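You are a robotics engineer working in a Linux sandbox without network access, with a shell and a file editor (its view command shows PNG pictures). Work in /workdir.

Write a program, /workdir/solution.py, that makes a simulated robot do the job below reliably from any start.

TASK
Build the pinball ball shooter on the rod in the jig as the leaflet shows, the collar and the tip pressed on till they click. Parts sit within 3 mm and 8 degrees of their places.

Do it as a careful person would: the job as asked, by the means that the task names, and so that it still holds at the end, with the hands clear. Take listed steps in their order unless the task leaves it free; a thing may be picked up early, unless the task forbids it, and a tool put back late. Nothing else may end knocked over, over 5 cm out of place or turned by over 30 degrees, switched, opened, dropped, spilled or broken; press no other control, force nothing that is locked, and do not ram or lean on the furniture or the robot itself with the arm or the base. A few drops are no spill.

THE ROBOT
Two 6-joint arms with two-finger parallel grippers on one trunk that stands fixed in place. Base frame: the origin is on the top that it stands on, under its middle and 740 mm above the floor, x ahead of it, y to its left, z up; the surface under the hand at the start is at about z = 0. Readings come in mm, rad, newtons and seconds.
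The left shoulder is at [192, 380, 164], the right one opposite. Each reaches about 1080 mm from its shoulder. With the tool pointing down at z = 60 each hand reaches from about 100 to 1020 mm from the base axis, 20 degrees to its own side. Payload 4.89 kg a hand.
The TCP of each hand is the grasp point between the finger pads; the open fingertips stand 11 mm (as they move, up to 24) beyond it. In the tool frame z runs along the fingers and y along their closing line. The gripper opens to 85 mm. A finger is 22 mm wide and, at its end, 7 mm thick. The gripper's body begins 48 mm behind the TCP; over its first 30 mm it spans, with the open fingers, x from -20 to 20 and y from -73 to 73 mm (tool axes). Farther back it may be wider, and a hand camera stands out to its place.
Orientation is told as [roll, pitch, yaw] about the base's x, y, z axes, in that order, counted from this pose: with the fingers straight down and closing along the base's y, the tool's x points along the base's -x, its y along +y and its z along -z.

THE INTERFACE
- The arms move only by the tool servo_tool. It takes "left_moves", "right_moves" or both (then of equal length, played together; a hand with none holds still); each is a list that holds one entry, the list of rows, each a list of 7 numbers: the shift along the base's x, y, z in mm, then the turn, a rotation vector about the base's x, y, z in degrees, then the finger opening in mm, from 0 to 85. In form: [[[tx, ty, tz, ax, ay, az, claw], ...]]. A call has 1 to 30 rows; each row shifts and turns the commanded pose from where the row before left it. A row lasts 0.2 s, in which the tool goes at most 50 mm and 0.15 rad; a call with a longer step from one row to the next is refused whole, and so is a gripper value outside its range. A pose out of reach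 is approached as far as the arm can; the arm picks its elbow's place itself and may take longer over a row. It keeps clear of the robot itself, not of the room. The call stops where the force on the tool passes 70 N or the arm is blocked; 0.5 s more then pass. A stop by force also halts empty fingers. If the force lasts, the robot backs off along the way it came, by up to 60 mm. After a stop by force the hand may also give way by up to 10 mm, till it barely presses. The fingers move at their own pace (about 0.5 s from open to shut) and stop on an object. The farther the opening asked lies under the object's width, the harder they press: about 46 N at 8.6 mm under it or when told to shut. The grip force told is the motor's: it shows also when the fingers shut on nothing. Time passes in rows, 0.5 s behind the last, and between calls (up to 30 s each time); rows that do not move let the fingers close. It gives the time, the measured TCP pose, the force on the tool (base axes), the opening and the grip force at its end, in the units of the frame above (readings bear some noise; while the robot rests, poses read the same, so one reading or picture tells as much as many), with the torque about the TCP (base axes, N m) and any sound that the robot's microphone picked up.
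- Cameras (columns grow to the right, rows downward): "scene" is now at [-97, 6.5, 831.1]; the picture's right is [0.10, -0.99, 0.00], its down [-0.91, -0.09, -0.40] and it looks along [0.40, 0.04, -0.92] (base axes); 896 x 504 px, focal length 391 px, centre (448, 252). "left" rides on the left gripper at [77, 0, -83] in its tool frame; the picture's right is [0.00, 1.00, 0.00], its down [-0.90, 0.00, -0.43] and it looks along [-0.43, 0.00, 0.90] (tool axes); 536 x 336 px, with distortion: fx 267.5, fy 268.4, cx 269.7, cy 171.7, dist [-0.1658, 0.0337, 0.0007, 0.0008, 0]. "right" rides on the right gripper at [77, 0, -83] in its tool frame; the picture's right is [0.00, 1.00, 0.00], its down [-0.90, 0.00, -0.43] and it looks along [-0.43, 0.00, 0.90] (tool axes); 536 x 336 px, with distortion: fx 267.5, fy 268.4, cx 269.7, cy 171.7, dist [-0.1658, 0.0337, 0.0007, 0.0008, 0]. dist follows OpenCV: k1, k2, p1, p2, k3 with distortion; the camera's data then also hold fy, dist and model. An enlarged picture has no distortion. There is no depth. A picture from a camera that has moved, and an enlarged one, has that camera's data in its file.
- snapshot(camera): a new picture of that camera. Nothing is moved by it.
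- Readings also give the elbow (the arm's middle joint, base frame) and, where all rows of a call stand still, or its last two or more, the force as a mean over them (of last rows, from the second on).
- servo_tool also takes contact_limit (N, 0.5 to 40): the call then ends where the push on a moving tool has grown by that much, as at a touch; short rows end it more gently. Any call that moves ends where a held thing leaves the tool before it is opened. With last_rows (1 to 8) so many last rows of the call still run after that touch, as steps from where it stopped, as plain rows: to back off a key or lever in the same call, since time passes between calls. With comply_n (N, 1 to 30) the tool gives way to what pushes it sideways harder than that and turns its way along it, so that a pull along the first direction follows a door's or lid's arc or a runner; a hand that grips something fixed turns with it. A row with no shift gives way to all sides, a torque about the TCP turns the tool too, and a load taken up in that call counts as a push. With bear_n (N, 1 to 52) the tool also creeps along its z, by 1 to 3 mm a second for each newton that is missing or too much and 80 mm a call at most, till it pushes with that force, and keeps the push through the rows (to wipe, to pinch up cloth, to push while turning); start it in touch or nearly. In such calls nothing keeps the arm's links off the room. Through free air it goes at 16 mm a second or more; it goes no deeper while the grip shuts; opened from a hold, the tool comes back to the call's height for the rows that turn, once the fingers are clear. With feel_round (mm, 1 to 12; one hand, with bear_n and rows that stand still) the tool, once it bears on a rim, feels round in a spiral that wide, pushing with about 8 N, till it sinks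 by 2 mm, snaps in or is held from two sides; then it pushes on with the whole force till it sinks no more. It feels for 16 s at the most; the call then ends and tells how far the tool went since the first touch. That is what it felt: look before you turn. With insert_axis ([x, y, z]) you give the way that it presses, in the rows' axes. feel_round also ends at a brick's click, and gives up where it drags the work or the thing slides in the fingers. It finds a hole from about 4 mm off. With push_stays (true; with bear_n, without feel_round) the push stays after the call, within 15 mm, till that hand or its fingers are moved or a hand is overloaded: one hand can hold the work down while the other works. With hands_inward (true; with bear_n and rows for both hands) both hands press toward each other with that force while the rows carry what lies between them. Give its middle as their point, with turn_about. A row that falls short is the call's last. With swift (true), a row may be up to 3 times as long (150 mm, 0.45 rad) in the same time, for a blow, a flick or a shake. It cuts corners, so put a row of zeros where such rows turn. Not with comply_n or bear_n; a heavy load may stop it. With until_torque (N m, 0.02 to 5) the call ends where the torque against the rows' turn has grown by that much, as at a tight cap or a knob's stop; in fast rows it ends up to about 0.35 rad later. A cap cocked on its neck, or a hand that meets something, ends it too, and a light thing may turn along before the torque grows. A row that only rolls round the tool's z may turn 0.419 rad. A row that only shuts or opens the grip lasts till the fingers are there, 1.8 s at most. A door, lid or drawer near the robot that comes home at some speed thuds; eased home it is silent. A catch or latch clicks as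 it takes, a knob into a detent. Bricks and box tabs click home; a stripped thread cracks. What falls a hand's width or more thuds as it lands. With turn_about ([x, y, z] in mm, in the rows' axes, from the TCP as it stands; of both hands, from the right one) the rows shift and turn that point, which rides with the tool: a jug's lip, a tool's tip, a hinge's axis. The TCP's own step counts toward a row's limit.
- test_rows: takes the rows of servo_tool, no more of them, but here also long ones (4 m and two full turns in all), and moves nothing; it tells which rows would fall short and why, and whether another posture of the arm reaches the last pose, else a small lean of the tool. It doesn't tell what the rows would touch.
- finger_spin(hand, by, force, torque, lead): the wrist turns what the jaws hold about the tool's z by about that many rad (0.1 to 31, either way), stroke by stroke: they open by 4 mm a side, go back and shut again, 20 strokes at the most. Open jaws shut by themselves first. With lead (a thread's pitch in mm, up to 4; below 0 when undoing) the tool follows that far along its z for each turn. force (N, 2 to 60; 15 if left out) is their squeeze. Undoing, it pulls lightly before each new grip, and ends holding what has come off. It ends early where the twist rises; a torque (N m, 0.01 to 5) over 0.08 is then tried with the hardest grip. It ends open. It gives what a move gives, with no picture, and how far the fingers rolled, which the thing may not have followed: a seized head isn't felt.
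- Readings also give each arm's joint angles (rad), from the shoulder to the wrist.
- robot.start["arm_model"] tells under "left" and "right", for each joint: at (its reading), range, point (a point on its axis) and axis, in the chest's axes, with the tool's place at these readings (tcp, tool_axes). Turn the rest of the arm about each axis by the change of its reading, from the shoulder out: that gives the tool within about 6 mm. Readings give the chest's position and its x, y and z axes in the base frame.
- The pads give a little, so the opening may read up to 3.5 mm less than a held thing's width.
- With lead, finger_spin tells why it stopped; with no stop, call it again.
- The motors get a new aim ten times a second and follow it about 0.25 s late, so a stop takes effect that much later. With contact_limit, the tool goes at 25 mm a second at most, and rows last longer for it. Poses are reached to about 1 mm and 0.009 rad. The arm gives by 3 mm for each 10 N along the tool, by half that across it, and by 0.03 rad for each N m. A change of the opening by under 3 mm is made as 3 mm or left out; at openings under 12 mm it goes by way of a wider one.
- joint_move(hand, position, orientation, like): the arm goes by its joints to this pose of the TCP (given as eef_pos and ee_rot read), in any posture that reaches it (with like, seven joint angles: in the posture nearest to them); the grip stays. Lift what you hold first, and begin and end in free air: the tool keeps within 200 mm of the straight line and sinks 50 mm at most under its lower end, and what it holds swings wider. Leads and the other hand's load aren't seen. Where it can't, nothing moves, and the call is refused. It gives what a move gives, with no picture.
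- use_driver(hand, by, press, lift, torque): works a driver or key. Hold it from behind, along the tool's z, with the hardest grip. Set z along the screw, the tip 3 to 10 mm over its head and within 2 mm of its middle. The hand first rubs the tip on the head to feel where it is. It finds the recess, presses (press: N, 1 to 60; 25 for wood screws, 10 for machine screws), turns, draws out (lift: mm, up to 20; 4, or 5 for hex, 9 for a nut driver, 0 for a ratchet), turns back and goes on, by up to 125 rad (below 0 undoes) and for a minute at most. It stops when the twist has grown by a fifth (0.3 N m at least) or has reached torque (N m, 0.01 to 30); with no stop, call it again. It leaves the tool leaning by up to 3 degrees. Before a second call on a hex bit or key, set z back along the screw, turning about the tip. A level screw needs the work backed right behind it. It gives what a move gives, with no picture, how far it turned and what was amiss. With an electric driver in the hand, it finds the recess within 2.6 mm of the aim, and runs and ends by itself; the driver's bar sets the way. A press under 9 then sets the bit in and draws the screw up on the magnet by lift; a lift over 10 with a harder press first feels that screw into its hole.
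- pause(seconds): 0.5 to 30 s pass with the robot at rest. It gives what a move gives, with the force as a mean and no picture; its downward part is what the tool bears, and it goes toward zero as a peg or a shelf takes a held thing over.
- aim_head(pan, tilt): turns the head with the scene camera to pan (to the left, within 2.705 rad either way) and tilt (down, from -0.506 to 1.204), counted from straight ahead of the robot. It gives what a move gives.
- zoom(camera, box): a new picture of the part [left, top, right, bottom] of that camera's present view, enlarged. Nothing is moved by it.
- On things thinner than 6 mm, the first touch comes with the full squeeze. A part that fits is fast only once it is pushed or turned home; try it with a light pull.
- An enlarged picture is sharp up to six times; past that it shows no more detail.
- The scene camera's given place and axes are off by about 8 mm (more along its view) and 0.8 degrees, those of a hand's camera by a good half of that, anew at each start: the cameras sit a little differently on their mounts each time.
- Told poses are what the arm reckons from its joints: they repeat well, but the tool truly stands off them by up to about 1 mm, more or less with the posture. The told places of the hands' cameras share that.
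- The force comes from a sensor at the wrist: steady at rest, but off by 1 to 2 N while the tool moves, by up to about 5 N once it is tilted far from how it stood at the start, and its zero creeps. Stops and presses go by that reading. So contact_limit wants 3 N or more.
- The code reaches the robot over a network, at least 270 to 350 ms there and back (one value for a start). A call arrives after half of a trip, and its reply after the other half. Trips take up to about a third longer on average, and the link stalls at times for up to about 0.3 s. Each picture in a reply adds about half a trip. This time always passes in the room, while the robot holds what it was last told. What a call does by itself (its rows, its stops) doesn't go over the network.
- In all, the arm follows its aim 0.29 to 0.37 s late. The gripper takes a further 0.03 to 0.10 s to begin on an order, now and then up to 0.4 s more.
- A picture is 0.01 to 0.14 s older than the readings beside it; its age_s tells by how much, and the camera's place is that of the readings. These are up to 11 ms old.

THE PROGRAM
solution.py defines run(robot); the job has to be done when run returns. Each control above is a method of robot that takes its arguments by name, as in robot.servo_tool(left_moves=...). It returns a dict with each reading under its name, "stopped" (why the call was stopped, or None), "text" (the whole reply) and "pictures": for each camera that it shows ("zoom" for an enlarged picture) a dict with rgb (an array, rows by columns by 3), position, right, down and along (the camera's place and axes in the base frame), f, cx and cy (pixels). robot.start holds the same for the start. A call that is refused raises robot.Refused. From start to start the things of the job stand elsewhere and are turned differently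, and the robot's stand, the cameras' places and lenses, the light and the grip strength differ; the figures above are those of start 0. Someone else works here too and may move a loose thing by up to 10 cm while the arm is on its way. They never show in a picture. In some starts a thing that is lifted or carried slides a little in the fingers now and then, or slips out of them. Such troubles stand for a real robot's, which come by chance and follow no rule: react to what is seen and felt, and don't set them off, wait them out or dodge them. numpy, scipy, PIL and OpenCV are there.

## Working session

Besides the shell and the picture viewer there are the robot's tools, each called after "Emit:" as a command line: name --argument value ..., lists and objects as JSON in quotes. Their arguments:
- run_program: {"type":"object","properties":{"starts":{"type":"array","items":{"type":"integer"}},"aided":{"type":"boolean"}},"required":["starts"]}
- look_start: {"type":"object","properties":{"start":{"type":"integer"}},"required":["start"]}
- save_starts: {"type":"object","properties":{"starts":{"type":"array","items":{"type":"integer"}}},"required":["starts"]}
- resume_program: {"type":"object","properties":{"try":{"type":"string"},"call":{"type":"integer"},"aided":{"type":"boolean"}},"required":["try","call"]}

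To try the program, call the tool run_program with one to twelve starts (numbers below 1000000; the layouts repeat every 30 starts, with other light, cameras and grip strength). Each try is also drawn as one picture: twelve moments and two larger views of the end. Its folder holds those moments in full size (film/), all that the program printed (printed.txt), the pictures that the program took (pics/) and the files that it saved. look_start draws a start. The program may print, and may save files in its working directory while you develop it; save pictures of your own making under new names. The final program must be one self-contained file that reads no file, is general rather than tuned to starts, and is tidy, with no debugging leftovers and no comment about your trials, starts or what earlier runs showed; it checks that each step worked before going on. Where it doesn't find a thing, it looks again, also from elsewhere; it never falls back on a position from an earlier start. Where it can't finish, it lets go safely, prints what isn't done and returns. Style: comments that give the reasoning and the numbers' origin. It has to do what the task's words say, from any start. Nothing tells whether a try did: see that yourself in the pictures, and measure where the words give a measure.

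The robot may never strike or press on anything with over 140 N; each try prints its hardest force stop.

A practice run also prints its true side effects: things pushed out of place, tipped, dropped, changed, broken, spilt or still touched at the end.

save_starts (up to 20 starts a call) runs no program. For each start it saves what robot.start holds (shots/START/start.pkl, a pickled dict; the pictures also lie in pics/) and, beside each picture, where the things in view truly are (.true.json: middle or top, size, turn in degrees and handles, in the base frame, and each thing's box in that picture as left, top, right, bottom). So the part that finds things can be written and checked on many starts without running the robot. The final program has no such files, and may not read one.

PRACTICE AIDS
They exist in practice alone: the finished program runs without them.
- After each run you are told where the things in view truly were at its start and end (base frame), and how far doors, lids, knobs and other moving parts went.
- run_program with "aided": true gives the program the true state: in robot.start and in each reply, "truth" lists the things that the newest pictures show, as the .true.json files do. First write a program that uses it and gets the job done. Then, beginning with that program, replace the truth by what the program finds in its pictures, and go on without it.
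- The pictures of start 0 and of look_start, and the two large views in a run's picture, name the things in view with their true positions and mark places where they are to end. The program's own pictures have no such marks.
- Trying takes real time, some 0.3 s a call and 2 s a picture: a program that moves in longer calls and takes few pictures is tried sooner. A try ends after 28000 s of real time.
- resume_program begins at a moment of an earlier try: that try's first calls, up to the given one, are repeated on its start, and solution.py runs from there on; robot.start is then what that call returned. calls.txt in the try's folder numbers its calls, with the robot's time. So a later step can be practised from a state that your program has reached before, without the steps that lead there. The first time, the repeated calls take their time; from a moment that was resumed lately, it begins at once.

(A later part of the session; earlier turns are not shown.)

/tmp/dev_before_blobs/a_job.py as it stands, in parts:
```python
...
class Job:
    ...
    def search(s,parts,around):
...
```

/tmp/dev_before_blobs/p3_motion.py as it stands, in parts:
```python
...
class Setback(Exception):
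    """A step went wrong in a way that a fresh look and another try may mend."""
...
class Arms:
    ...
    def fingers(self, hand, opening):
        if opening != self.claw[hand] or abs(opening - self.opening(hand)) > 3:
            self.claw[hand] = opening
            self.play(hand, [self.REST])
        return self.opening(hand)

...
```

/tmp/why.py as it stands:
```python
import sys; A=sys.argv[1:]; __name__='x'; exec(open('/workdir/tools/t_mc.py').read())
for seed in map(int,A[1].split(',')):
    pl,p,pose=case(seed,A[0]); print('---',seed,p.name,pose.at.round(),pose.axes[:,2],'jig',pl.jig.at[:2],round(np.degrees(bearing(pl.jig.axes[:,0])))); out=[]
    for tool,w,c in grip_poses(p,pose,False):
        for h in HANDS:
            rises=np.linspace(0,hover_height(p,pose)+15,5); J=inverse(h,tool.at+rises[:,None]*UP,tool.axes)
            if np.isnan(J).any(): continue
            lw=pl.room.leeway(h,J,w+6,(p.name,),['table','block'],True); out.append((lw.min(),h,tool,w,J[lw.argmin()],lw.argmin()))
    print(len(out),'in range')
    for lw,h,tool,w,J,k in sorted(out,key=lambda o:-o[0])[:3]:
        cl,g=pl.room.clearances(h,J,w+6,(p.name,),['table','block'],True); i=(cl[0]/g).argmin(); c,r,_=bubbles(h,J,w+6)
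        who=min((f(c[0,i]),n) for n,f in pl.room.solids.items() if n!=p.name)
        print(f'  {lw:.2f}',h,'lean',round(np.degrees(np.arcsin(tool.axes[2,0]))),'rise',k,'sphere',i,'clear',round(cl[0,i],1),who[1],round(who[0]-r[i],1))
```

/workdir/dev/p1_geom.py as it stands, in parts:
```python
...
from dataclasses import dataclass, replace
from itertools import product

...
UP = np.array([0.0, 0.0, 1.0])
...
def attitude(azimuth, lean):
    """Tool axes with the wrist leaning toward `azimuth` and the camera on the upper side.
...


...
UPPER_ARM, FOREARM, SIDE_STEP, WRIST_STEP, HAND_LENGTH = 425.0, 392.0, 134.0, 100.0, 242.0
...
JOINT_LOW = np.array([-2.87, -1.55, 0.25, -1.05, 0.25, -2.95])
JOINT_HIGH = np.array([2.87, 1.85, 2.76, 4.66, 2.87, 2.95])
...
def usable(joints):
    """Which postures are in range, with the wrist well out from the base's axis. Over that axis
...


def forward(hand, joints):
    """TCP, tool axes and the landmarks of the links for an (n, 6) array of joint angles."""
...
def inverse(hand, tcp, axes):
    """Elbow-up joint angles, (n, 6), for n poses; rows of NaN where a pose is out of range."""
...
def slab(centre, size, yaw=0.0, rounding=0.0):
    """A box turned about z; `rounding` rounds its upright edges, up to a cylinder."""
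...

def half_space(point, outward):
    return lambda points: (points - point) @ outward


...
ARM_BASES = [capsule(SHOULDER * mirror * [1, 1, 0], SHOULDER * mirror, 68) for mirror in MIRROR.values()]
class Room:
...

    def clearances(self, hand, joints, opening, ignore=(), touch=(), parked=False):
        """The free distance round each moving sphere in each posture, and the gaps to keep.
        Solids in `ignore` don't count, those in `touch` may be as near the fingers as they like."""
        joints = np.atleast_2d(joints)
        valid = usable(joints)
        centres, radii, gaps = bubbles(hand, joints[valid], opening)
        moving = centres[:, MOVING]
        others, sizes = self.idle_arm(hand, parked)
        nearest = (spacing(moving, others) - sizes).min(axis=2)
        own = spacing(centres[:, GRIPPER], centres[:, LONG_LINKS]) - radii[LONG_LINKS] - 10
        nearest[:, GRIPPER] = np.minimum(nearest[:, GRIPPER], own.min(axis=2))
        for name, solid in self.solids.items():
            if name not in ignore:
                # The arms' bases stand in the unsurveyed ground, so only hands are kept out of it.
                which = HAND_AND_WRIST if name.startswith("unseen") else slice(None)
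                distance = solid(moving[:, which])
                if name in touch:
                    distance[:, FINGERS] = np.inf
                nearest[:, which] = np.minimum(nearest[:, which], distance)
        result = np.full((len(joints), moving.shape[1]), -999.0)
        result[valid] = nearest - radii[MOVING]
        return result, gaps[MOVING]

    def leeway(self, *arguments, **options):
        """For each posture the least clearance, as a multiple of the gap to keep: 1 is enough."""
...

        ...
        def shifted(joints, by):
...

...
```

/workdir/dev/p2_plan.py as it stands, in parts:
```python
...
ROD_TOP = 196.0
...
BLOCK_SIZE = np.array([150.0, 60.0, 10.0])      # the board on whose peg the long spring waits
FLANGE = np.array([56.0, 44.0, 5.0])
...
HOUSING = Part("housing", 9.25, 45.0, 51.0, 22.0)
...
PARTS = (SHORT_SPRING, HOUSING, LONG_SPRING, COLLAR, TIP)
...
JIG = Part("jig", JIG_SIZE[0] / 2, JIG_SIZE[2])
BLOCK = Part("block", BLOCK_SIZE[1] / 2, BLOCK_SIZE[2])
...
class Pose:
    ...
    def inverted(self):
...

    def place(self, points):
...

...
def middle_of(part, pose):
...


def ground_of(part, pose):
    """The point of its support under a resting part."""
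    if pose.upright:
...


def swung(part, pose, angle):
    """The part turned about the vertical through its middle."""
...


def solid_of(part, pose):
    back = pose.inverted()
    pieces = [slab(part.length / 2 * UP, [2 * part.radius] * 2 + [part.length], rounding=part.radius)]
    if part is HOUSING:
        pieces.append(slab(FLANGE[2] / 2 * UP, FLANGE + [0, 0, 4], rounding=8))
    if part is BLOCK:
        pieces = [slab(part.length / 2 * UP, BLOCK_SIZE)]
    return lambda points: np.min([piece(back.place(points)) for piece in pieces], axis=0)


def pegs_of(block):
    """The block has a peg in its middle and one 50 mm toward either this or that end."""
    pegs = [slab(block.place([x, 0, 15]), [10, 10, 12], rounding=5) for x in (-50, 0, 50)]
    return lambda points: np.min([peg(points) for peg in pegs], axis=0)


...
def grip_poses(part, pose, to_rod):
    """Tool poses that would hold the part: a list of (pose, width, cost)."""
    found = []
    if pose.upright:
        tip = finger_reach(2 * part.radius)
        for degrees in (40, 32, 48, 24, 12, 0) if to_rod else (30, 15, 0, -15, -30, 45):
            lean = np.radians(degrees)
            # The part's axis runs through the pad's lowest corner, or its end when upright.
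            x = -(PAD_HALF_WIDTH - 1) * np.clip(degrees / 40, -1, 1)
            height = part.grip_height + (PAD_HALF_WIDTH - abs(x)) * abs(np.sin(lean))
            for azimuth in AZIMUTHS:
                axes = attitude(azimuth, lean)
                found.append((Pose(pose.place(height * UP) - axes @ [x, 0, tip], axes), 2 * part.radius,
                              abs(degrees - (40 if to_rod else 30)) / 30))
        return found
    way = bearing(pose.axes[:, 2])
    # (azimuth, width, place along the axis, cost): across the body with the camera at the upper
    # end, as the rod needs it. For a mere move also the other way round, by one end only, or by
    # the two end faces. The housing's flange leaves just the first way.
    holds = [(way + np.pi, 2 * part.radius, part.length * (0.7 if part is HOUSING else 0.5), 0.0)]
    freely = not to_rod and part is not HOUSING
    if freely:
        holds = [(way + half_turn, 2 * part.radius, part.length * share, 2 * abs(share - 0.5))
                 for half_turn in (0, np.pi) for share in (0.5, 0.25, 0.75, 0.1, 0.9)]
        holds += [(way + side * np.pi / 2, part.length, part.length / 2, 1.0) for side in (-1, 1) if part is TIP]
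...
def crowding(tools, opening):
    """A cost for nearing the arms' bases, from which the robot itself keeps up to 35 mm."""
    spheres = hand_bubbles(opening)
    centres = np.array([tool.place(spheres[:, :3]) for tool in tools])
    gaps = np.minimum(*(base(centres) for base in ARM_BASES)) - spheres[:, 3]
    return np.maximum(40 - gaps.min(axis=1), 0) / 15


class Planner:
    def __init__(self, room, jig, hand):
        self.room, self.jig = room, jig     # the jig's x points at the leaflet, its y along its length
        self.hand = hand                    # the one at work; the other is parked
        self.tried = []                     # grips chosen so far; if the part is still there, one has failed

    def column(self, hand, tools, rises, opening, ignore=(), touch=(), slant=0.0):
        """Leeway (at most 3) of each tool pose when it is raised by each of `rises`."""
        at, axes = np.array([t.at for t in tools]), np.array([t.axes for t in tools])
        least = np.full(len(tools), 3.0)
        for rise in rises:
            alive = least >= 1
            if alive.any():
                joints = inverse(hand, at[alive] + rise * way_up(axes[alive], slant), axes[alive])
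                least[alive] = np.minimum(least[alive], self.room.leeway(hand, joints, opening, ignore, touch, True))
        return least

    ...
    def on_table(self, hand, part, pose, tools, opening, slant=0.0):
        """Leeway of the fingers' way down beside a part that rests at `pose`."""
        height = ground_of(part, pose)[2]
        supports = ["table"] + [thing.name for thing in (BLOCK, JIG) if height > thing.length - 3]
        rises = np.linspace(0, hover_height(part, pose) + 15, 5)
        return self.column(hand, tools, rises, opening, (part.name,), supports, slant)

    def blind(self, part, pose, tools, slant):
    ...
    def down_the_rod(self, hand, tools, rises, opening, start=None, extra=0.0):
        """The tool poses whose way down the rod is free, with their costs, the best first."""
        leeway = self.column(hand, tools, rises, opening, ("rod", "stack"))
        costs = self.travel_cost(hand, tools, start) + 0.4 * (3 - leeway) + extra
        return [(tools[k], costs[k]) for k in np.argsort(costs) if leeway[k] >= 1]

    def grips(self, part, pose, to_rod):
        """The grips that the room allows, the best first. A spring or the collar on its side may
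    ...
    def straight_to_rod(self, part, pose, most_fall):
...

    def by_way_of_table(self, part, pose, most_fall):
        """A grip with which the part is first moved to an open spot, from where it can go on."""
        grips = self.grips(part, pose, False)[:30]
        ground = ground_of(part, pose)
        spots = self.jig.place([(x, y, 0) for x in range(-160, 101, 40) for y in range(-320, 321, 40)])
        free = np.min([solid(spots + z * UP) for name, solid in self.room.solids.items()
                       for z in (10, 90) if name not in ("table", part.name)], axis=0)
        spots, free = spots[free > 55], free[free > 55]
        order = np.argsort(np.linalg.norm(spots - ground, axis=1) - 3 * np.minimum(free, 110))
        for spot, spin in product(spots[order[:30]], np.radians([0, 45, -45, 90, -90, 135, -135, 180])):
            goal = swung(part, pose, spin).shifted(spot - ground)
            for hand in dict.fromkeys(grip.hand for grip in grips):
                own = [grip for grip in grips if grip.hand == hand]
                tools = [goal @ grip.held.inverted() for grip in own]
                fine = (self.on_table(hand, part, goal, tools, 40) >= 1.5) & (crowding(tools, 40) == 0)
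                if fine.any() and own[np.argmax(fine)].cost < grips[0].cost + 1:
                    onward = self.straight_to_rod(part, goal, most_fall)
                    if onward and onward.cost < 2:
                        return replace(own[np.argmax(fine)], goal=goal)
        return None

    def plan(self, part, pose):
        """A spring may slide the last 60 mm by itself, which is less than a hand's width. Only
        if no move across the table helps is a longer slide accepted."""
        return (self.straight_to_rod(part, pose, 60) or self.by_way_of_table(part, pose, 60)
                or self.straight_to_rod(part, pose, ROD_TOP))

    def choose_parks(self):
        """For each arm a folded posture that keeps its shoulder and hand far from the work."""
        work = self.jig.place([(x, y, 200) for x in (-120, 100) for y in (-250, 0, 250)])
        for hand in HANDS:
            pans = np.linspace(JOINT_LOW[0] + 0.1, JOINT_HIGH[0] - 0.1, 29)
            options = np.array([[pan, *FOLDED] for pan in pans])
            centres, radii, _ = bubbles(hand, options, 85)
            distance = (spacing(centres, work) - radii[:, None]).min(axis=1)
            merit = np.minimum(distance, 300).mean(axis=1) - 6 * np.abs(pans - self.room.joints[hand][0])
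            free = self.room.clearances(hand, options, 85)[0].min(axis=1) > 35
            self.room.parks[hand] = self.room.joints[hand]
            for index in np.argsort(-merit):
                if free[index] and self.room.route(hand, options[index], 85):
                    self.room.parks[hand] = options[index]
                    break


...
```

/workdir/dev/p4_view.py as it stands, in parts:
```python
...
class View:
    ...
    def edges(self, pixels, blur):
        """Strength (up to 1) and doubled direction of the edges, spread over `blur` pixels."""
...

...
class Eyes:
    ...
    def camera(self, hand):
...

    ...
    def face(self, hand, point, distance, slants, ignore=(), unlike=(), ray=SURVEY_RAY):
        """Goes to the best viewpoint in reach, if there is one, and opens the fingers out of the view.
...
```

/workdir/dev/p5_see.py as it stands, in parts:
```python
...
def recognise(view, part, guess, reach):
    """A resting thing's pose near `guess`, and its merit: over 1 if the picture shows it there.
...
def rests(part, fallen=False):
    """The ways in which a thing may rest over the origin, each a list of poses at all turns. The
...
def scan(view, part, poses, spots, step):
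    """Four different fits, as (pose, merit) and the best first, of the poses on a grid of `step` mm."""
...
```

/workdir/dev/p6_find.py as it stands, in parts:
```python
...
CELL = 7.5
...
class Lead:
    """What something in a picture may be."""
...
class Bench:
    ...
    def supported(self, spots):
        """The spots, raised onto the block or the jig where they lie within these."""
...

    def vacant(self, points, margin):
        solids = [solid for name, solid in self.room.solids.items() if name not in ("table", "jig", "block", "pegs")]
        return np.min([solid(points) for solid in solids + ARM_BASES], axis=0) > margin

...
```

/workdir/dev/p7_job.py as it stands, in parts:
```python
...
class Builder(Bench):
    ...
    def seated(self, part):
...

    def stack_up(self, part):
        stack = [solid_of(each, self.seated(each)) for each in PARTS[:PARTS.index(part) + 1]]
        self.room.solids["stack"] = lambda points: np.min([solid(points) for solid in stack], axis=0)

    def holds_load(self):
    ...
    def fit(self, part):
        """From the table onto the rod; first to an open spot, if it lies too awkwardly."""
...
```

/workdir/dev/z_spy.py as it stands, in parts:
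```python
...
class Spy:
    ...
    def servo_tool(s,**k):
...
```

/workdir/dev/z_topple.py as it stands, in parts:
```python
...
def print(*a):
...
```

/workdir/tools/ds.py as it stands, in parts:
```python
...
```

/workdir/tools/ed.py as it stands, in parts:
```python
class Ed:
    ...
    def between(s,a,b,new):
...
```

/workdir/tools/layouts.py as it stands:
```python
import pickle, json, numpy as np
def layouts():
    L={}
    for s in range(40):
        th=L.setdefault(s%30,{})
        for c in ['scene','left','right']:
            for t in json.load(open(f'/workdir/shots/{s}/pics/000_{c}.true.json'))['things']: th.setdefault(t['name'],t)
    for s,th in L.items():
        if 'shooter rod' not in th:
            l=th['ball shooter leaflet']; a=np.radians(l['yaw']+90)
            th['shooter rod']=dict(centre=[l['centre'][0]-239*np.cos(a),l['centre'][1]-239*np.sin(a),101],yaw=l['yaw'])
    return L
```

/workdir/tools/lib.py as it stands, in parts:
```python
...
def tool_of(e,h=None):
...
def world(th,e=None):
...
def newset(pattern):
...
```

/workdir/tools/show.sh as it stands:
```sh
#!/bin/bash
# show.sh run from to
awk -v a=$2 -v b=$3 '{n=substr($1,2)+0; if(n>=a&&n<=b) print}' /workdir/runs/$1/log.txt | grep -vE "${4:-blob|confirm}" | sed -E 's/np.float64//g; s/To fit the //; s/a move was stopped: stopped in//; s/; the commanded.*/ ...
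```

```bash
cd /workdir && cat tools/ed.py && python - <<'EOF'
import sys; sys.path.insert(0,'tools')
from ed import Ed
with Ed('p6_find.py') as r:
    r.between('    def supported(self, spots):','    def vacant(self',
'''    def supported(self, spots):
        """The spots, raised onto the block or the jig where they lie on these. A part on the table
        is at least its radius off them, so the line is drawn half of that outside their edges."""
        heights = [thing.length * (self.room.solids[thing.name](spots + 5 * UP) < 4)
                   for thing in (JIG, BLOCK) if thing.name in self.room.solids]
        return spots + np.max(heights, axis=0)[..., None] * UP

    def locate(self, view, thing, guess):
        """The thing as the picture shows it near `guess`. One picture doesn't tell how far off it is,
        so it is slid along the line of sight till it rests on whatever is under it."""
        pose, merit = recognise(view, thing, guess, 6)
        ray, ground = middle_of(thing, pose) - view.camera.at, ground_of(thing, pose)
        return Lead(thing, pose.shifted(ray / ray[2] * (self.supported(ground * [1, 1, 0]) - ground)[2]), merit)

''')
    r('''            if fits or not (leads and self.eyes.face(self.hand, leads[0].middle, 330, (35, 25, 45, 12, 0), unlike=views)):
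                break
''','''            if fits or not leads or not self.eyes.face(self.hand, leads[0].middle, 330, NEAR_SLANTS, unlike=views):
                break
''')
    r('fit = Lead(lead.thing, *recognise(views[-1], lead.thing, lead.pose, 6))','fit = self.locate(views[-1], lead.thing, lead.pose)')
    r('TILE = 420.0 ','NEAR_SLANTS = (35, 25, 45, 12, 0)\nTILE = 420.0 ')
    r('''            for pose, merit in scan(view, part, poses, near, 2.5)[:1] if len(near) else ():
                if merit''','''            fits = scan(view, part, poses, near, 2.5) if len(near) else []
            # By the block's edge it may be up on it or down on the table: the best of each is kept.
            for pose, merit in {round(fit[0].at[2]): fit for fit in fits[::-1]}.values():
                if merit''')
    r('''                rivals = [[Lead(BLOCK, *fit)] for fit in scan(view, BLOCK, *rests(BLOCK), cells[shown], CELL) if fit[1] > 0.7]
''','''                fits = scan(view, BLOCK, *rests(BLOCK), cells[shown], CELL)
                rivals = [[Lead(BLOCK, pose, merit)] for pose, merit in fits if merit > 0.7]
''')
with Ed('p7_job.py') as r:
    r('''            pose, merit = recognise(view, part, planned, 6)
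            if merit < 1:
                raise Setback("it is no longer where it was seen")
''','''            seen = self.locate(view, part, planned)
            if seen.merit < 1:
                raise Setback("it is no longer where it was seen")
            pose = seen.pose
''')
EOF
tools/show.sh 021_start24 120 200 'blob|confirm' 220 | head -40
```

```text
class Ed:
    def __init__(s,p): s.p='/workdir/dev/'+p; s.s=open(s.p).read()
    def __enter__(s): return s
    def __call__(s,a,b):
        assert s.s.count(a)==1,(s.s.count(a),a)
        s.s=s.s.replace(a,b)
    def between(s,a,b,new):
        assert s.s.count(a)==1,(s.s.count(a),a)
        i=s.s.index(a); j=s.s.index(b,i) if b else len(s.s); s.s=s.s[:i]+new+s.s[j:]
    def __exit__(s,t,*a):
        if t is None: open(s.p,'w').write(s.s)
[131] surveyed ['block', 'housing', 'long spring', 'collar', 'tip', 'short spring'] tiles 3
[131]    truth {'centre': [292.0, 371.0, 9.0], 'tilt': 90, 'foot_top_z': [0.0, 18.0]}
[131] PLAN short spring [282.6 364.6   9. ] lying ('right', -24, 18.0, 34.0, 0.0, (0.5), None)
[135]   pick short spring - 0.53  err [-0.4 -0.6 -0. ] dyaw 87 
[139]   picked (17.2, 17.2)
[139] >>> short spring: there is no way to the rod; trying again.
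[139] >>> short spring: there is no way to put it down; trying again.
[139] >>> To stand clear: there is no way to put it down; trying again.
[142] >>> To let go: there is no way to park the right arm; trying again.
[142] >>> Not done: fit the short spring, fit the housing, set the housing straight, fit the long spring, fit the collar, press the collar on, keep the housing straight, fit the tip, press the tip on, stand clear.
[142] real 354 cpu 94
```

```bash
cd /workdir && cat > /tmp/a.py <<'EOF'
exec(open('/workdir/tools/lib.py').read())
E=list(newset('021_start24')); e=E[-1]; print(e['n'],e['tag'])
room,jig,poses=world(e['truth'],e); room.solids.pop('short spring',None)
print({k:v.round(2) for k,v in room.joints.items()})
t=tool_of(e); print(t.at, t.axes)
for dz in (0,15,-43):
    j=inverse('right',t.at+dz*UP,t.axes); print(dz,j,usable(j))
    cl,g=room.clearances('right',j,17); print(cl.min(),cl.argmin())
EOF
python /tmp/a.py; tail -12 runs/021_start24/calls.txt
```

```text
135 pick short spring
{'right': array([ 1.04,  1.2 ,  0.35,  1.2 ,  1.33, -2.57]), 'left': array([ 1.38, -0.15,  0.5 ,  0.35,  1.57,  0.  ])}
[296.3 369.9  72.2] [[ 0.83  0.41 -0.37]
 [ 0.38 -0.91 -0.17]
 [-0.41 -0.   -0.91]]
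0 [[ 1.05  1.2   0.35  1.2   1.33 -2.57]] [ True]
46.731695708883954 3
15 [[ 1.05  1.2   0.3   1.16  1.33 -2.57]] [ True]
47.83678025419846 1
-43 [[ 1.05  1.21  0.44  1.3   1.33 -2.57]] [ True]
3.7316957088838976 3
131 197.5 s zoom
132 199.6 s servo_tool
133 199.9 s test_rows
134 202.8 s servo_tool
135 203.2 s zoom
136 204.9 s servo_tool
137 208.0 s servo_tool
138 209.4 s servo_tool
139 211.2 s servo_tool
140 217.8 s servo_tool
141 219.3 s servo_tool
142 221.3 s servo_tool
```

```bash
cd /workdir && cat > solution.py <<'EOF'
def run(robot):
    s=robot.start
    print(s['right_joint angles'],s['right_eef_pos'],s['right_grasp_force'],s['right_opening'])
EOF
```

```text
(no output)
```

Emit:
resume_program --try "021_start24" --call 139

```text
start 24: the program ran to its end; ended at 211 s after 0 calls; force stops 0; side effects: bs short is still touched; picture: runs/024_start24/film.png
truly, at the start (base frame, mm): short barrel spring middle [306.0, 372.0, 10.0], turned -165.0 degrees; shooter housing middle [85.0, 170.0, 23.0], turned -26.0 degrees; long shooter spring middle [231.0, 338.0, 44.0], turned -154.0 degrees; brass shooter collar middle [118.0, 27.0, 5.0], turned 50.0 degrees; white shooter tip middle [30.0, -99.0, 8.0], turned -118.0 degrees; ball shooter leaflet middle [366.0, 7.0, 133.0], turned -123.0 degrees; scrap tray middle [454.0, 547.0, 13.0], turned -123.0 degrees; shooter rod middle [166.0, 138.0, 101.0], turned -123.0 degrees; spring peg block middle [186.0, 316.0, 10.0], turned -154.0 degrees; playfield leaflet middle [768.0, 580.0, 133.0], turned -123.0 degrees; brass post nut middle [644.0, 725.0, 63.0], turned -123.0 degrees
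truly, at the end (base frame, mm): short barrel spring middle [291.0, 370.0, 67.0], turned -61.0 degrees; shooter housing middle [85.0, 170.0, 23.0], turned -26.0 degrees; long shooter spring middle [231.0, 338.0, 44.0], turned -154.0 degrees; brass shooter collar middle [118.0, 27.0, 5.0], turned 50.0 degrees; white shooter tip middle [30.0, -99.0, 8.0], turned -118.0 degrees; spring peg block middle [186.0, 316.0, 10.0], turned -154.0 degrees; scrap tray middle [454.0, 547.0, 13.0], turned -123.0 degrees; shooter rod middle [166.0, 138.0, 101.0], turned -123.0 degrees; ball shooter leaflet middle [366.0, 7.0, 133.0], turned -123.0 degrees
[1.052, 1.295, 0.0, 0.113, 1.049, 1.349, -2.62] [297.2, 373.0, 86.6] 51.7 17.2
```

```bash
cd /workdir && python - <<'EOF'
import sys; sys.path.insert(0,'tools')
from ed import Ed
with Ed('p1_geom.py') as r:
    r('JOINT_LOW = np.array([-2.87, -1.55, 0.25,','JOINT_LOW = np.array([-2.87, -1.55, 0.38,')
    r('# Ranges less a reserve of about 0.1 rad; the elbow stays bent and the wrist off its singular pose.',
      '# Ranges less a reserve of about 0.1 rad. The elbow stays bent, with 15 mm of reach to spare,\n# and the wrist off its singular pose.')
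    r.between('def usable(joints):','def forward(',
'''def wrist_out(joints):
    """How far the wrist is out from the base's axis. Over that axis the smallest step of the tool
    would swing the whole arm round."""
    _, lift, elbow, pitch, _, _ = joints.T
    return UPPER_ARM * np.sin(lift) + FOREARM * np.sin(lift + elbow) + WRIST_STEP * np.cos(lift + elbow - pitch)


def usable(joints):
    """Which postures may be aimed at. On the way the arm may eat into the reserves."""
    return np.all((joints > JOINT_LOW) & (joints < JOINT_HIGH), axis=-1) & (wrist_out(joints) > 70)


''')
    r('        valid = usable(joints)\n','        valid = wrist_out(joints) > 55\n')
    r('if not usable(goal[None])[0]:','if not usable(goal):')
    r('''            stations = stations[np.all(self.clearances(hand, stations, opening)[0] > wanted, axis=1)]
''','''            stations = stations[usable(stations) & np.all(self.clearances(hand, stations, opening)[0] > wanted, axis=1)]
''')
EOF
export OMP_NUM_THREADS=1; (python tools/t_mc.py lying 0:200 > /tmp/mc1.txt 2>&1 &) ; python tools/t_mc.py lying 200:400 > /tmp/mc2.txt 2>&1; sleep 20; cat /tmp/mc1.txt /tmp/mc2.txt
```

```text
9 housing NONE [ 19. 157.  22.] [(39, 'jig'), (67, 'stack')] grips 0 0 0s
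35 short spring NONE [ 491. -352.    9.] [(35, 'leaflet'), (140, 'block')] grips 0 0 0s
53 collar NONE [247.   4.   9.] [(7, 'jig'), (50, 'stack')] grips 0 0 0s
63 housing NONE [ 64. -92.  27.] [(18, 'foot'), (29, 'tip')] grips 0 0 0s
82 long spring NONE [ 90. 332.   7.] [(17, '1'), (88, 'collar')] grips 0 0 0s
94 short spring NONE [195. 141.   9.] [(11, 'jig'), (61, 'rod')] grips 0 0 0s
115 long spring NONE [152. 311.   7.] [(3, 'block'), (25, 'pegs')] grips 0 0 0s
118 housing NONE [  2. 208.  22.] [(66, 'tip'), (107, '1')] grips 0 0 0s
149 housing NONE [  52. -102.   27.] [(50, 'leaflet'), (51, 'foot')] grips 2 2 25s
161 collar NONE [79. 25.  9.] [(22, 'foot'), (53, 'plate')] grips 0 0 0s
173 collar NONE [280.   3.   9.] [(16, 'jig'), (57, 'stack')] grips 0 0 0s
177 long spring NONE [148. 410.   7.] [(12, 'block'), (14, '1')] grips 0 0 0s
189 housing NONE [ 13. 172.  27.] [(53, 'jig'), (82, 'stack')] grips 0 0 0s
lying {'collar': {'direct': 56, 'none': 3}, 'housing': {'direct': 40, 'none': 5, 'move': 2}, 'long spring': {'move': 12, 'direct': 36, 'none': 3}, 'short spring': {'direct': 40, 'none': 2, 'move': 1}}
208 collar NONE [129. 372.   9.] [(6, '1'), (121, 'block')] grips 0 0 0s
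212 housing NONE [ 4. 96. 22.] [(13, 'foot'), (54, 'plate')] grips 0 0 0s
218 long spring NONE [158. 279.   7.] [(7, 'block'), (34, 'pegs')] grips 0 0 0s
234 housing NONE [ 80. 187.  22.] [(47, 'jig'), (60, 'block')] grips 4 4 28s
241 housing NONE [153. -16.  27.] [(48, 'leaflet'), (57, 'foot')] grips 1 1 9s
242 collar NONE [112. 337.   9.] [(19, '1'), (40, 'tip')] grips 0 0 0s
247 housing NONE [ 133. -262.   22.] [(61, '0'), (98, 'unseen -1')] grips 0 0 0s
252 collar NONE [126.  11.   9.] [(14, 'tip'), (61, 'foot')] grips 0 0 0s
275 short spring NONE [ 516. -348.    9.] [(33, 'leaflet'), (165, 'block')] grips 0 0 0s
282 collar NONE [92. 22.  9.] [(34, 'foot'), (42, 'tip')] grips 0 0 0s
286 housing slow [165. -34.  27.] [(37, 'leaflet'), (67, 'jig')] grips 5 5 40s
287 collar NONE [133. 222.   9.] [(2, 'block'), (30, 'pegs')] grips 0 0 0s
303 housing NONE [  76. -141.   27.] [(30, 'leaflet'), (52, 'tip')] grips 2 2 27s
307 collar NONE [349. 331.   9.] [(8, 'leaflet'), (205, 'unseen 1')] grips 0 0 0s
318 short spring NONE [169. 126.   9.] [(9, 'jig'), (56, 'collar')] grips 0 0 0s
321 housing NONE [ 121. -180.   22.] [(140, '0'), (152, 'collar')] grips 1 1 40s
328 housing slow [ 53. 154.  22.] [(18, 'tip'), (41, 'jig')] grips 2 2 21s
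340 short spring NONE [167.  96.   9.] [(17, 'jig'), (52, 'rod')] grips 0 0 0s
349 collar NONE [183.  45.   9.] [(10, 'jig'), (39, 'rod')] grips 0 0 0s
350 housing slow [ 120. -229.   22.] [(87, '0'), (122, 'unseen -1')] grips 2 2 47s
373 long spring NONE [202. 338.   7.] [(4, 'block'), (31, 'pegs')] grips 0 0 0s
388 housing NONE [80. 92. 27.] [(14, 'jig'), (32, 'tip')] grips 0 0 0s
394 housing NONE [ 177. -211.   22.] [(85, 'tip'), (127, 'unseen -1')] grips 1 1 44s
lying {'short spring': {'direct': 50, 'none': 3}, 'housing': {'direct': 35, 'none': 8, 'move': 4}, 'long spring': {'direct': 39, 'move': 12, 'none': 2}, 'collar': {'none': 7, 'move': 2, 'direct': 38}}
```

```bash
cd /workdir && python - <<'EOF'
import sys; sys.path.insert(0,'tools')
from ed import Ed
with Ed('p1_geom.py') as r:
    r.between('    def clearances(self','        joints = np.atleast_2d(joints)\n        valid',
'''    def clearances(self, hand, joints, opening, instead=(), touch=(), parked=False):
        """The free distance round each moving sphere in each posture, and the gaps to keep. Solids
        `instead` stand in for those of the same name; those in `touch` don't hinder the fingers."""
''')
    r('''        for name, solid in self.solids.items():
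            if name not in ignore:
                # The arms' bases stand in the unsurveyed ground, so only hands are kept out of it.
''','''        for name, solid in {**self.solids, **dict(instead)}.items():
            if solid:
                # The arms' bases stand in the unsurveyed ground, so only hands are kept out of it.
''')
with Ed('p2_plan.py') as r:
    r.between('def solid_of(part, pose):','def pegs_of',
'''def flange_of(pose):
    back, plate = pose.inverted(), slab(FLANGE[2] / 2 * UP, FLANGE + [0, 0, 2], rounding=8)
    return lambda points: plate(back.place(points))


def solid_of(part, pose):
    size, rounding = (BLOCK_SIZE, 0) if part is BLOCK else ([2 * part.radius] * 2 + [part.length], part.radius)
    back, body = pose.inverted(), slab(part.length / 2 * UP, size, rounding=rounding)
    return union([lambda points: body(back.place(points))] + [flange_of(pose)] * (part is HOUSING))


''')
    r('''    pegs = [slab(block.place([x, 0, 15]), [10, 10, 12], rounding=5) for x in (-50, 0, 50)]
    return lambda points: np.min([peg(points) for peg in pegs], axis=0)
''','''    return union([slab(block.place([x, 0, 15]), [10, 10, 12], rounding=5) for x in (-50, 0, 50)])
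''')
    r.between('    # (azimuth, width, place along the axis, cost)','            lean = np.radians(degrees)\n            axes = attitude(azimuth, lean)\n            # The lowest',
'''    # (azimuth, width, place along the axis, cost). The rod needs the first: across the body, with
    # the camera at the upper end. For a mere move the housing may also be taken by its flange's
    # edges, and the others either way round, by one end only, or by their two end faces.
    holds = [(way + np.pi, 2 * part.radius, part.length * (0.7 if part is HOUSING else 0.5), 0.0)]
    if not to_rod and part is HOUSING:
        width = FLANGE[np.argmin(np.abs(pose.axes[2, :2]))]
        holds += [(way + half_turn, width, FLANGE[2] / 2, 0.5) for half_turn in (0, np.pi)]
    elif not to_rod:
        holds = [(way + half_turn, 2 * part.radius, part.length * share, 2 * abs(share - 0.5))
                 for half_turn in (0, np.pi) for share in (0.5, 0.25, 0.75, 0.1, 0.9)]
        holds += [(way + side * np.pi / 2, part.length, part.length / 2, 1.0) for side in (-1, 1)]
    for azimuth, width, along, extra in holds:
        for degrees in range(-36, 13, 12) if to_rod else range(-48, 49, 12):
''')
    r('def column(self, hand, tools, rises, opening, ignore=(), touch=(), slant=0.0):','def column(self, hand, tools, rises, opening, instead, touch=(), slant=0.0):')
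    r('self.room.leeway(hand, joints, opening, ignore, touch, True))','self.room.leeway(hand, joints, opening, instead, touch, True))')
    r('''        return self.column(hand, tools, rises, opening, (part.name,), supports, slant)
''','''        flange = flange_of(pose) if part is HOUSING else None
        return self.column(hand, tools, rises, opening, {part.name: flange}, supports, slant)
''')
    r('self.column(hand, tools, rises, opening, ("rod", "stack"))','self.column(hand, tools, rises, opening, NO_ROD)')
    r('class Planner:','NO_ROD = {"rod": None, "stack": None}       # for a hand that goes down round them\n\n\nclass Planner:')
    r.between('        for spot, spin in product(spots[order','    def plan(self',
'''        best = None
        for spot, spin in product(spots[order[:30]], np.radians([0, 45, -45, 90, -90, 135, -135, 180])):
            goal = swung(part, pose, spin).shifted(spot - ground)
            for hand in dict.fromkeys(grip.hand for grip in grips):
                own = [grip for grip in grips if grip.hand == hand]
                tools, opening = [goal @ grip.held.inverted() for grip in own], max(grip.width for grip in own) + 12
                fine = (self.on_table(hand, part, goal, tools, opening) >= 1) & (crowding(tools, opening) == 0)
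                onward = fine.any() and self.straight_to_rod(part, goal, most_fall)
                if onward:
                    grip = own[np.argmax(fine)]
                    if grip.cost < grips[0].cost + 1 and onward.cost < 2:
                        return replace(grip, goal=goal)
                    best = best or replace(grip, goal=goal)
        return best

''')
with Ed('p1_geom.py') as r:
    r('def half_space(point','''def union(solids):
    return lambda points: np.min([solid(points) for solid in solids], axis=0)


def half_space(point''')
with Ed('p7_job.py') as r:
    r('rises, opening, ("rod", "stack"))','rises, opening, NO_ROD)')
    r('''        stack = [solid_of(each, self.seated(each)) for each in PARTS[:PARTS.index(part) + 1]]
        self.room.solids["stack"] = lambda points: np.min([solid(points) for solid in stack], axis=0)
''','''        self.room.solids["stack"] = union([solid_of(each, self.seated(each)) for each in PARTS[:PARTS.index(part) + 1]])
''')
with Ed('p6_find.py') as r:
    r('        return np.min([solid(points) for solid in solids + ARM_BASES], axis=0) > margin','        return union(solids + ARM_BASES)(points) > margin')
with Ed('p2_plan.py') as r:
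    r('''    gaps = np.minimum(*(base(centres) for base in ARM_BASES)) - spheres[:, 3]''','''    gaps = union(ARM_BASES)(centres) - spheres[:, 3]''')
EOF
sed -i "s/(p.name,),\['table'/{p.name:flange_of(pose) if p is HOUSING else None},['table'/g" /tmp/why.py
export OMP_NUM_THREADS=1; python tools/t_mc.py lying 9,35,53,63,82,94,115,118,149,161,173,177,189,208,212,218,234,241 > /tmp/mc1.txt 2>&1 & python tools/t_mc.py lying 242,247,252,275,282,286,287,303,307,318,321,328,340,349,350,373,388,394 > /tmp/mc2.txt 2>&1; wait; cat /tmp/mc1.txt /tmp/mc2.txt
```

```text
63 housing slow [ 64. -92.  27.] [(18, 'foot'), (29, 'tip')] grips 0 9 22s
82 long spring NONE [ 90. 332.   7.] [(17, '1'), (88, 'collar')] grips 0 0 0s
118 housing slow [  2. 208.  22.] [(66, 'tip'), (107, '1')] grips 0 7 21s
149 housing slow [  52. -102.   27.] [(50, 'leaflet'), (51, 'foot')] grips 0 7 24s
177 long spring NONE [148. 410.   7.] [(12, 'block'), (14, '1')] grips 0 0 0s
208 collar NONE [129. 372.   9.] [(6, '1'), (121, 'block')] grips 0 0 0s
234 housing slow [ 80. 187.  22.] [(47, 'jig'), (60, 'block')] grips 2 11 38s
241 housing slow [153. -16.  27.] [(48, 'leaflet'), (57, 'foot')] grips 0 10 21s
lying {'housing': {'move': 8}, 'short spring': {'move': 2}, 'collar': {'move': 3, 'none': 1}, 'long spring': {'none': 2, 'move': 2}}
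247 housing slow [ 133. -262.   22.] [(61, '0'), (98, 'unseen -1')] grips 0 13 69s
286 housing slow [165. -34.  27.] [(37, 'leaflet'), (67, 'jig')] grips 1 15 25s
287 collar NONE [133. 222.   9.] [(2, 'block'), (30, 'pegs')] grips 0 0 0s
303 housing slow [  76. -141.   27.] [(30, 'leaflet'), (52, 'tip')] grips 0 6 24s
321 housing slow [ 121. -180.   22.] [(140, '0'), (152, 'collar')] grips 0 12 74s
328 housing slow [ 53. 154.  22.] [(18, 'tip'), (41, 'jig')] grips 1 8 22s
349 collar NONE [183.  45.   9.] [(10, 'jig'), (39, 'rod')] grips 0 0 0s
350 housing slow [ 120. -229.   22.] [(87, '0'), (122, 'unseen -1')] grips 1 18 75s
388 housing slow [80. 92. 27.] [(14, 'jig'), (32, 'tip')] grips 0 10 23s
394 housing slow [ 177. -211.   22.] [(85, 'tip'), (127, 'unseen -1')] grips 0 14 77s
lying {'collar': {'move': 4, 'none': 2}, 'housing': {'move': 8}, 'short spring': {'move': 3}, 'long spring': {'move': 1}}
```

```bash
cd /workdir && python - <<'EOF'
import sys; sys.path.insert(0,'tools')
from ed import Ed
with Ed('p1_geom.py') as r:
    r('from itertools import product','from itertools import islice, product')
with Ed('p2_plan.py') as r:
    r.between('    def by_way_of_table(','        grips = self.grips(part, pose, False)',
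'''    def ways_across_table(self, part, pose, most_fall):
        """Grips with which the part is first moved to an open spot, from where it can go on."""
''')
    r('        best = None\n        for spot, spin','        for spot, spin')
    r.between('                if onward:\n','    def choose_parks',
'''                if onward:
                    grip = own[np.argmax(fine)]
                    yield replace(grip, goal=goal, cost=grip.cost + onward.cost)

    def plan(self, part, pose):
        """A spring may slide the last 60 mm by itself, which is less than a hand's width. Only
        if no move across the table helps is a longer slide accepted."""
        return (self.straight_to_rod(part, pose, 60)
                or min(islice(self.ways_across_table(part, pose, 60), 16), key=lambda grip: grip.cost, default=None)
                or self.straight_to_rod(part, pose, ROD_TOP))

''')
EOF
export OMP_NUM_THREADS=1; python tools/t_mc.py lying 400:560 > /tmp/mc1.txt 2>&1 & (python tools/t_plan.py > /tmp/mc2.txt 2>&1;  python tools/t_mc.py moved 0:300 >> /tmp/mc2.txt 2>&1); wait; cat /tmp/mc1.txt; grep -E "NO|MOVE|moved|slow|Err" /tmp/mc2.txt | cut -c1-200
```

```text
lying {'collar': {'direct': 32, 'move': 6}, 'housing': {'direct': 42, 'move': 5}, 'long spring': {'direct': 25, 'move': 10}, 'short spring': {'direct': 39, 'move': 1}}
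 0 | sho r 32 o16 c0.8 f35 | hou r 40 o16 c0.3 f0 | lon r 40 o16 c0.2 f0 | col r 32 o16 c0.6 f0 | tip r 0 o16 c1.6 MOVE w22 100 3s
 2 | hou r 40 o16 c0.2 f0 | lon r 24 o16 c0.9 f0 | col r 40 o16 c0.2 f0 | tip r -24 o16 c2.2 MOVE w22 39 5s
 3 | sho l 40 o16 c1.2 f37 | hou l 40 o16 c0.4 f0 | lon l 40 o16 c0.3 f0 | col l 40 o16 c0.4 f0 | tip l 36 o16 c2.6 MOVE w16 150 4s
16 | sho r 40 o16 c0.4 f37 | hou r 32 o16 c0.7 f0 | lon r 32 o16 c0.6 f0 | col r 40 o16 c0.2 f0 | tip r 0 o16 c0.9 MOVE w16 90 5s
26 | sho r 40 o16 c0.2 f37 | hou r 40 o16 c0.2 f0 | lon r 40 o16 c0.2 f0 | col r 32 o16 c0.6 f0 | tip r 36 o16 c1.7 MOVE w16 154 4s
27 | sho r 32 o16 c0.6 f35 | hou r 40 o16 c0.3 f0 | lon r 40 o16 c1.4 f0 | col r 40 o16 c0.3 f0 | tip r 0 o16 c0.9 MOVE w16 49 3s
26 tip NONE [172.  72.   8.] [(15, 'jig'), (45, 'rod')] grips 0 0 0s
moved {'tip': {'move': 7, 'direct': 55, 'none': 1}, 'long spring': {'direct': 63, 'move': 1}, 'collar': {'direct': 63}, 'short spring': {'direct': 56}, 'housing': {'direct': 54}}
```

```bash
cd /workdir && python /tmp/why.py moved 26; tools/show.sh 021_start5 150 400 'blob|confirm|truth|surveyed' 150 | head -40
```

```text
--- 26 tip [172.  72.   8.] [ 0.27 -0.96  0.  ] jig [232.  74.] 12
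185 in range
  -0.34 right lean -48 rise 0 sphere 7 clear -0.7 jig -0.7
  -0.34 right lean 48 rise 0 sphere 10 clear -0.7 jig -0.7
  -0.48 left lean 24 rise 1 sphere 40 clear -2.9 stack -2.9
[164] PLAN short spring [ 471.5 -333.3    0. ] upright ('right', 40, 18.0, 34.0, 0.0, (0.3), None)
[169]   pick short spring | 0.69  err [ 0.6  0.8 -0.5] 
[173]   picked (17.6, 17.6)
[177]   slip [-1.  -0.5 -0. ] 0.76 err [-0.4 -0.5  0.1] tilt 1
[179]   feel 7 [0. 0.] at [ 0.1 -0.6 -7.6] F [-0.7 -0.4  0.1]
[181]   feel 128 [0. 0.] at [   0.1    0.3 -128. ] F [-0.8 -1.   0.2]
[187]   on rod short spring 0.51 ('-0.3', 'err [-0.2 -0.2 -0.8]', '-0.0')
[187] PLAN housing [ 220.6 -794.6    0. ] upright ('right', 40, 18.5, 34.5, 0.0, (0.2), None)
[191]   pick housing | 0.74  err [-0.  -0.1 -0.5] dyaw -0 
[195]   picked (18.8, 18.8)
[197] DROP housing from [ 270.8 -805.9   84.6]
[211]   on rod housing 0.07 None
[233] PLAN housing [ 357.7 -804.1    0. ] upright ('right', 40, 18.5, 34.5, 0.0, (0.2), None)
[237]   pick housing | 0.69  err [ 0.5  0.  -0.5] dyaw -0 
[241]   picked (18.8, 18.8)
[243]   ! ['heard: thud', 'stopped in row 7 (right hand): the held thing left the tool
[243] >>> housing:  row 7 (right hand): the held thing left the tool
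[255]   on rod housing 0.07 None
[281] PLAN housing [ 358.7 -803.5    0. ] upright ('right', 40, 18.5, 34.5, 0.0, (0.2), None)
[285]   pick housing | 0.68  err [ 0.3 -0.3 -0.5] dyaw 0 
[289]   picked (18.8, 18.8)
[291]   ! ['heard: thud', 'stopped in row 5 (right hand): the held thing left the tool
[291] >>> housing:  row 5 (right hand): the held thing left the tool
[303]   on rod housing 0.08 None
[327] PLAN housing [ 363.6 -811.3    0. ] upright ('right', 40, 18.5, 34.5, 0.0, (0.2), None)
[331]   pick housing | 0.72  err [ 0.3 -0.3 -0.5] dyaw -0 
[335]   ! ['stopped in row 5 (right hand): the held thing left the tool
[335] >>> housing:  row 5 (right hand): the held thing left the tool
[349]   on rod housing 0.08 None
[374] PLAN housing [ 353.6 -815.9    0. ] upright ('right', 40, 18.5, 34.5, 0.0, (0.2), None)
[378]   pick housing | 0.67  err [ 0.8  0.2 -0.5] dyaw -1 
[382]   ! ['stopped in row 5 (right hand): the held thing left the tool
[382] >>> housing:  row 5 (right hand): the held thing left the tool
[396]   on rod housing 0.08 None
```

```bash
cd /workdir && cat > solution.py <<'EOF'
def run(robot):
    s=robot.start
    print(s['right_eef_pos'],s['right_grasp_force'],s['right_opening'],s['right_wrist_force'])
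    for k in range(6):
        r=robot.servo_tool(right_moves=[[[0,0,6,0,0,0,0]]*2])
        print(r['clock'],r['right_eef_pos'],r['right_grasp_force'],r['right_opening'],r['right_wrist_force'],r['stopped'])
EOF
```

```text
(no output)
```

Emit:
resume_program --try "021_start5" --call 334

```text
start 5: the program ran to its end; ended at 560 s after 6 calls; force stops 0; side effects: none; picture: runs/025_start5/film.png
truly, at the start (base frame, mm): short barrel spring middle [462.0, -359.0, 10.0], turned -103.0 degrees; shooter housing middle [220.0, -794.0, 23.0], turned -45.0 degrees; long shooter spring middle [331.0, -431.0, 44.0], turned -102.0 degrees; brass shooter collar middle [317.0, -504.0, 15.0], turned 33.0 degrees; white shooter tip middle [314.0, -676.0, 8.0], turned -151.0 degrees; playfield leaflet middle [486.0, 104.0, 133.0], turned -78.0 degrees; brass post nut middle [296.0, 119.0, 63.0], turned -78.0 degrees; scrap tray middle [288.0, -140.0, 13.0], turned -78.0 degrees; shooter rod middle [374.0, -633.0, 101.0], turned -78.0 degrees; new cover middle [218.0, 237.0, 16.0], turned -78.0 degrees; cover rest middle [209.0, 242.0, 7.0], turned -78.0 degrees
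truly, at the end (base frame, mm): short barrel spring middle [374.0, -633.0, 42.0], turned 100.0 degrees; shooter housing middle [364.0, -810.0, 23.0], turned -7.0 degrees; long shooter spring middle [331.0, -431.0, 44.0], turned -102.0 degrees; brass shooter collar middle [317.0, -504.0, 15.0], turned 33.0 degrees; white shooter tip middle [314.0, -676.0, 8.0], turned -151.0 degrees; shooter rod middle [374.0, -633.0, 101.0], turned -78.0 degrees; ball shooter leaflet middle [607.0, -585.0, 133.0], turned -78.0 degrees; spring peg block middle [320.0, -480.0, 10.0], turned -102.0 degrees
[361.7, -817.1, 48.1] 36.4 18.8 [0.5, -0.6, 0.1]
552.7 [361.7, -816.8, 59.5] 37.2 18.8 [1.0, 0.4, -2.2] None
554.1 [361.6, -817.3, 71.5] 36.4 18.8 [0.6, -0.5, -1.9] None
555.7 [361.8, -817.2, 84.0] 28.1 0.0 [1.3, 0.1, -0.9] stopped in row 2 (right hand): the held thing left the tool; the commanded pose is now the measured one
557.1 [361.9, -817.2, 95.8] 28.3 0.0 [1.1, -0.3, -1.1] None
558.5 [361.6, -816.8, 107.8] 28.1 0.0 [1.0, 0.0, -1.0] None
559.9 [361.7, -817.0, 120.2] 28.3 0.0 [0.8, 0.2, -1.0] None
```

```bash
cd /workdir && grep -n "feel" runs/021_start7/log.txt | cut -c1-150; tools/show.sh 021_start7 0 900 'blob|confirm|truth|surveyed' 170 | grep -B8 -A6 -m1 "feel.*None"
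```

```text
62:[141 227s]   feel 7 [0. 0.] at [-0.  -0.1 -7. ] F [-0.8  0.2  2.3]
63:[143 234s]   feel 127 [0. 0.] at [   0.6    0.1 -127.4] F [-0.9 -0.2  2. ]
91:[217 372s]   feel 7 [0. 0.] at [-0.   0.1 -6.6] F [-0.3  0.2  0.8]
92:[219 380s]   feel 145 [0. 0.] at [  -0.3    0.4 -143.6] F [-0.1  0.3  0.7]
131:[314 555s]   feel 7 [0. 0.] at [-0.6  0.1 -7.2] F [-1.4 -0.9 -0.1]
132:[347 603s]   feel 100 None at [  0.7  -1.  -32.5] F [-0.5 -0.7 -0.6]
166:[419 726s]   feel 7 [0. 0.] at [-0.5 -0.2 -7.6] F [ 0.5 -1.   0. ]
167:[424 737s]   feel 100 [-0.5 -0.5] at [ -1.   -0.1 -99.1] F [-0.2 -1.7  0.9]
189:[488 861s]   feel 7 [0. 0.] at [ 0.5  0.5 -7.3] F [-1.1 -0.5 -1. ]
190:[490 864s]   feel 32 [0. 0.] at [  0.    0.6 -30.3] F [-1.4 -0.9  4.2]
200:[528 938s]   feel 7 [0. 0.] at [ 0.6  0.  -5.9] F [-0.4 -1.3 11.2]
201:[530 941s]   feel 16 [0. 0.] at [  0.6   1.  -10.9] F [-0.5 -0.8  2.4]
[295] PLAN long spring [205.6 390.3   7. ] lying ('right', -36, 14.0, 30.0, 0.0, (3.3), None)
[301] test_rows right hand would fall short: row 12, 13 (row 12: the arm would meet the robot's body; short by 15.0 mm and 0.035 rad; another posture of the arm reaches t
[301]   picked False
[301] PLAN long spring [205.6 390.3   7. ] lying ('right', -12, 14.0, 30.0, 0.0, (3.4), None)
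[304]   pick long spring - 0.56  err [ 0.4 -0.3  0. ] dyaw -90 
[308]   picked (14.4, 13.9)
[312]   slip [-0.  0. -0.] 0.13 err [-2.4  1.8 -0.6] tilt 44
[314]   feel 7 [0. 0.] at [-0.6  0.1 -7.2] F [-1.4 -0.9 -0.1]
[347]   feel 100 None at [  0.7  -1.  -32.5] F [-0.5 -0.7 -0.6]
[348]   ! ['heard: thud, thud']
[359]   on rod long spring -0.00 None
[359] >>> long spring: it isn't to be seen on the rod; trying again.
[370]   on rod long spring 0.02 None
[401] PLAN long spring [283.9 -93.9   7. ] lying ('right', 0, 14.0, 30.0, 0.0, (0.7), array([ 333.9, -225.9,    7. ]))
[405]   pick long spring - 0.59  err [ 0.4 -0.7  0. ] dyaw -90 
```

```bash
cd /workdir && python - <<'EOF'
import glob,re,collections
R=collections.defaultdict(list)
for f in sorted(glob.glob('runs/0*/log.txt')):
    part=None
    for l in open(f):
        m=re.search(r'PLAN (\w+(?: spring)?) .*?(upright|lying) \(.(\w+)., (-?\d+)',l)
        if m: part=(m[1],m[2]); lean=m[4]
        m=re.search(r'slip \[(.*?)\] (-?[\d.]+) err \[(.*?)\](.*)',l)
        if m and part:
            t=re.search(r'tilt (\d+)',m[4]); e=[float(x) for x in m[3].split()]; s=[float(x) for x in m[1].split()]
            R[part].append((float(m[2]),int(t[1]) if t else 0,round((e[0]**2+e[1]**2)**.5,1),e[2],round((s[0]**2+s[1]**2)**.5,1),lean,f.split('/')[1]))
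for k,v in R.items():
    v.sort(); print(k,len(v),'median',v[len(v)//2][0],'low',[x for x in v[:3]]); print('     odd',[x for x in v if x[1]>3 and x[1]<170 or x[2]>1.8 or abs(x[3])>2.5 or x[4]>2])
EOF
```

```text
('short spring', 'upright') 22 median 0.69 low [(0.4, 1, 0.5, -3.0, 0.4, '24', '018_start21'), (0.58, 0, 0.9, -0.4, 0.6, '24', '017_start22'), (0.59, 0, 0.8, 0.2, 0.6, '32', '018_start4')]
     odd [(0.4, 1, 0.5, -3.0, 0.4, '24', '018_start21'), (0.7, 4, 1.2, -1.6, 2.4, '40', '018_start5')]
('housing', 'upright') 20 median 0.55 low [(0.41, 1, 0.2, 4.0, 1.3, '40', '018_start5'), (0.46, 0, 0.2, -0.8, 0.1, '40', '017_start18'), (0.46, 0, 0.4, 0.0, 0.0, '40', '017_start25')]
     odd [(0.41, 1, 0.2, 4.0, 1.3, '40', '018_start5')]
('long spring', 'upright') 16 median 0.78 low [(0.58, 1, 1.2, -0.4, 1.0, '32', '018_start4'), (0.65, 0, 1.1, -2.4, 0.9, '40', '017_start27'), (0.68, 0, 0.3, 0.0, 0.6, '32', '017_start16')]
     odd []
('collar', 'upright') 20 median 0.8 low [(0.63, 2, 0.5, 3.0, 0.2, '40', '013_start15'), (0.68, 180, 1.6, -0.5, 0.4, '24', '020_start9'), (0.71, 0, 0.3, 0.3, 0.5, '40', '017_start17')]
     odd [(0.63, 2, 0.5, 3.0, 0.2, '40', '013_start15'), (0.72, 0, 0.6, 1.0, 2.1, '40', '020_start3')]
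('tip', 'lying') 23 median 0.43 low [(0.32, 3, 1.0, 0.2, 0.9, '-12', '017_start24'), (0.32, 178, 0.8, 0.9, 0.2, '0', '017_start23'), (0.33, 176, 3.5, 2.1, 3.7, '-24', '017_start23')]
     odd [(0.33, 176, 3.5, 2.1, 3.7, '-24', '017_start23'), (0.39, 3, 2.1, 0.8, 1.5, '-12', '017_start19')]
('long spring', 'lying') 7 median 0.55 low [(0.13, 44, 3.0, -0.6, 0.0, '-12', '021_start7'), (0.52, 180, 1.5, 0.5, 1.6, '-24', '021_start7'), (0.53, 0, 2.4, -3.3, 1.8, '-12', '020_start9')]
     odd [(0.13, 44, 3.0, -0.6, 0.0, '-12', '021_start7'), (0.53, 0, 2.4, -3.3, 1.8, '-12', '020_start9'), (0.55, 0, 4.9, 2.3, 5.0, '0', '020_start3'), (0.59, 0, 2.0, -2.4, 1.8, '-24', '021_start0')]
('short spring', 'lying') 2 median 0.71 low [(0.62, 178, 0.3, -0.0, 0.7, '-12', '021_start12'), (0.71, 1, 1.4, -1.4, 0.4, '-24', '020_start9')]
     odd []
('housing', 'lying') 3 median 0.37 low [(0.34, 1, 0.1, 0.2, 0.3, '-36', '021_start29'), (0.37, 1, 0.2, -0.3, 0.4, '-12', '021_start0'), (0.43, 0, 0.4, -0.2, 0.4, '-36', '021_start12')]
     odd []
```

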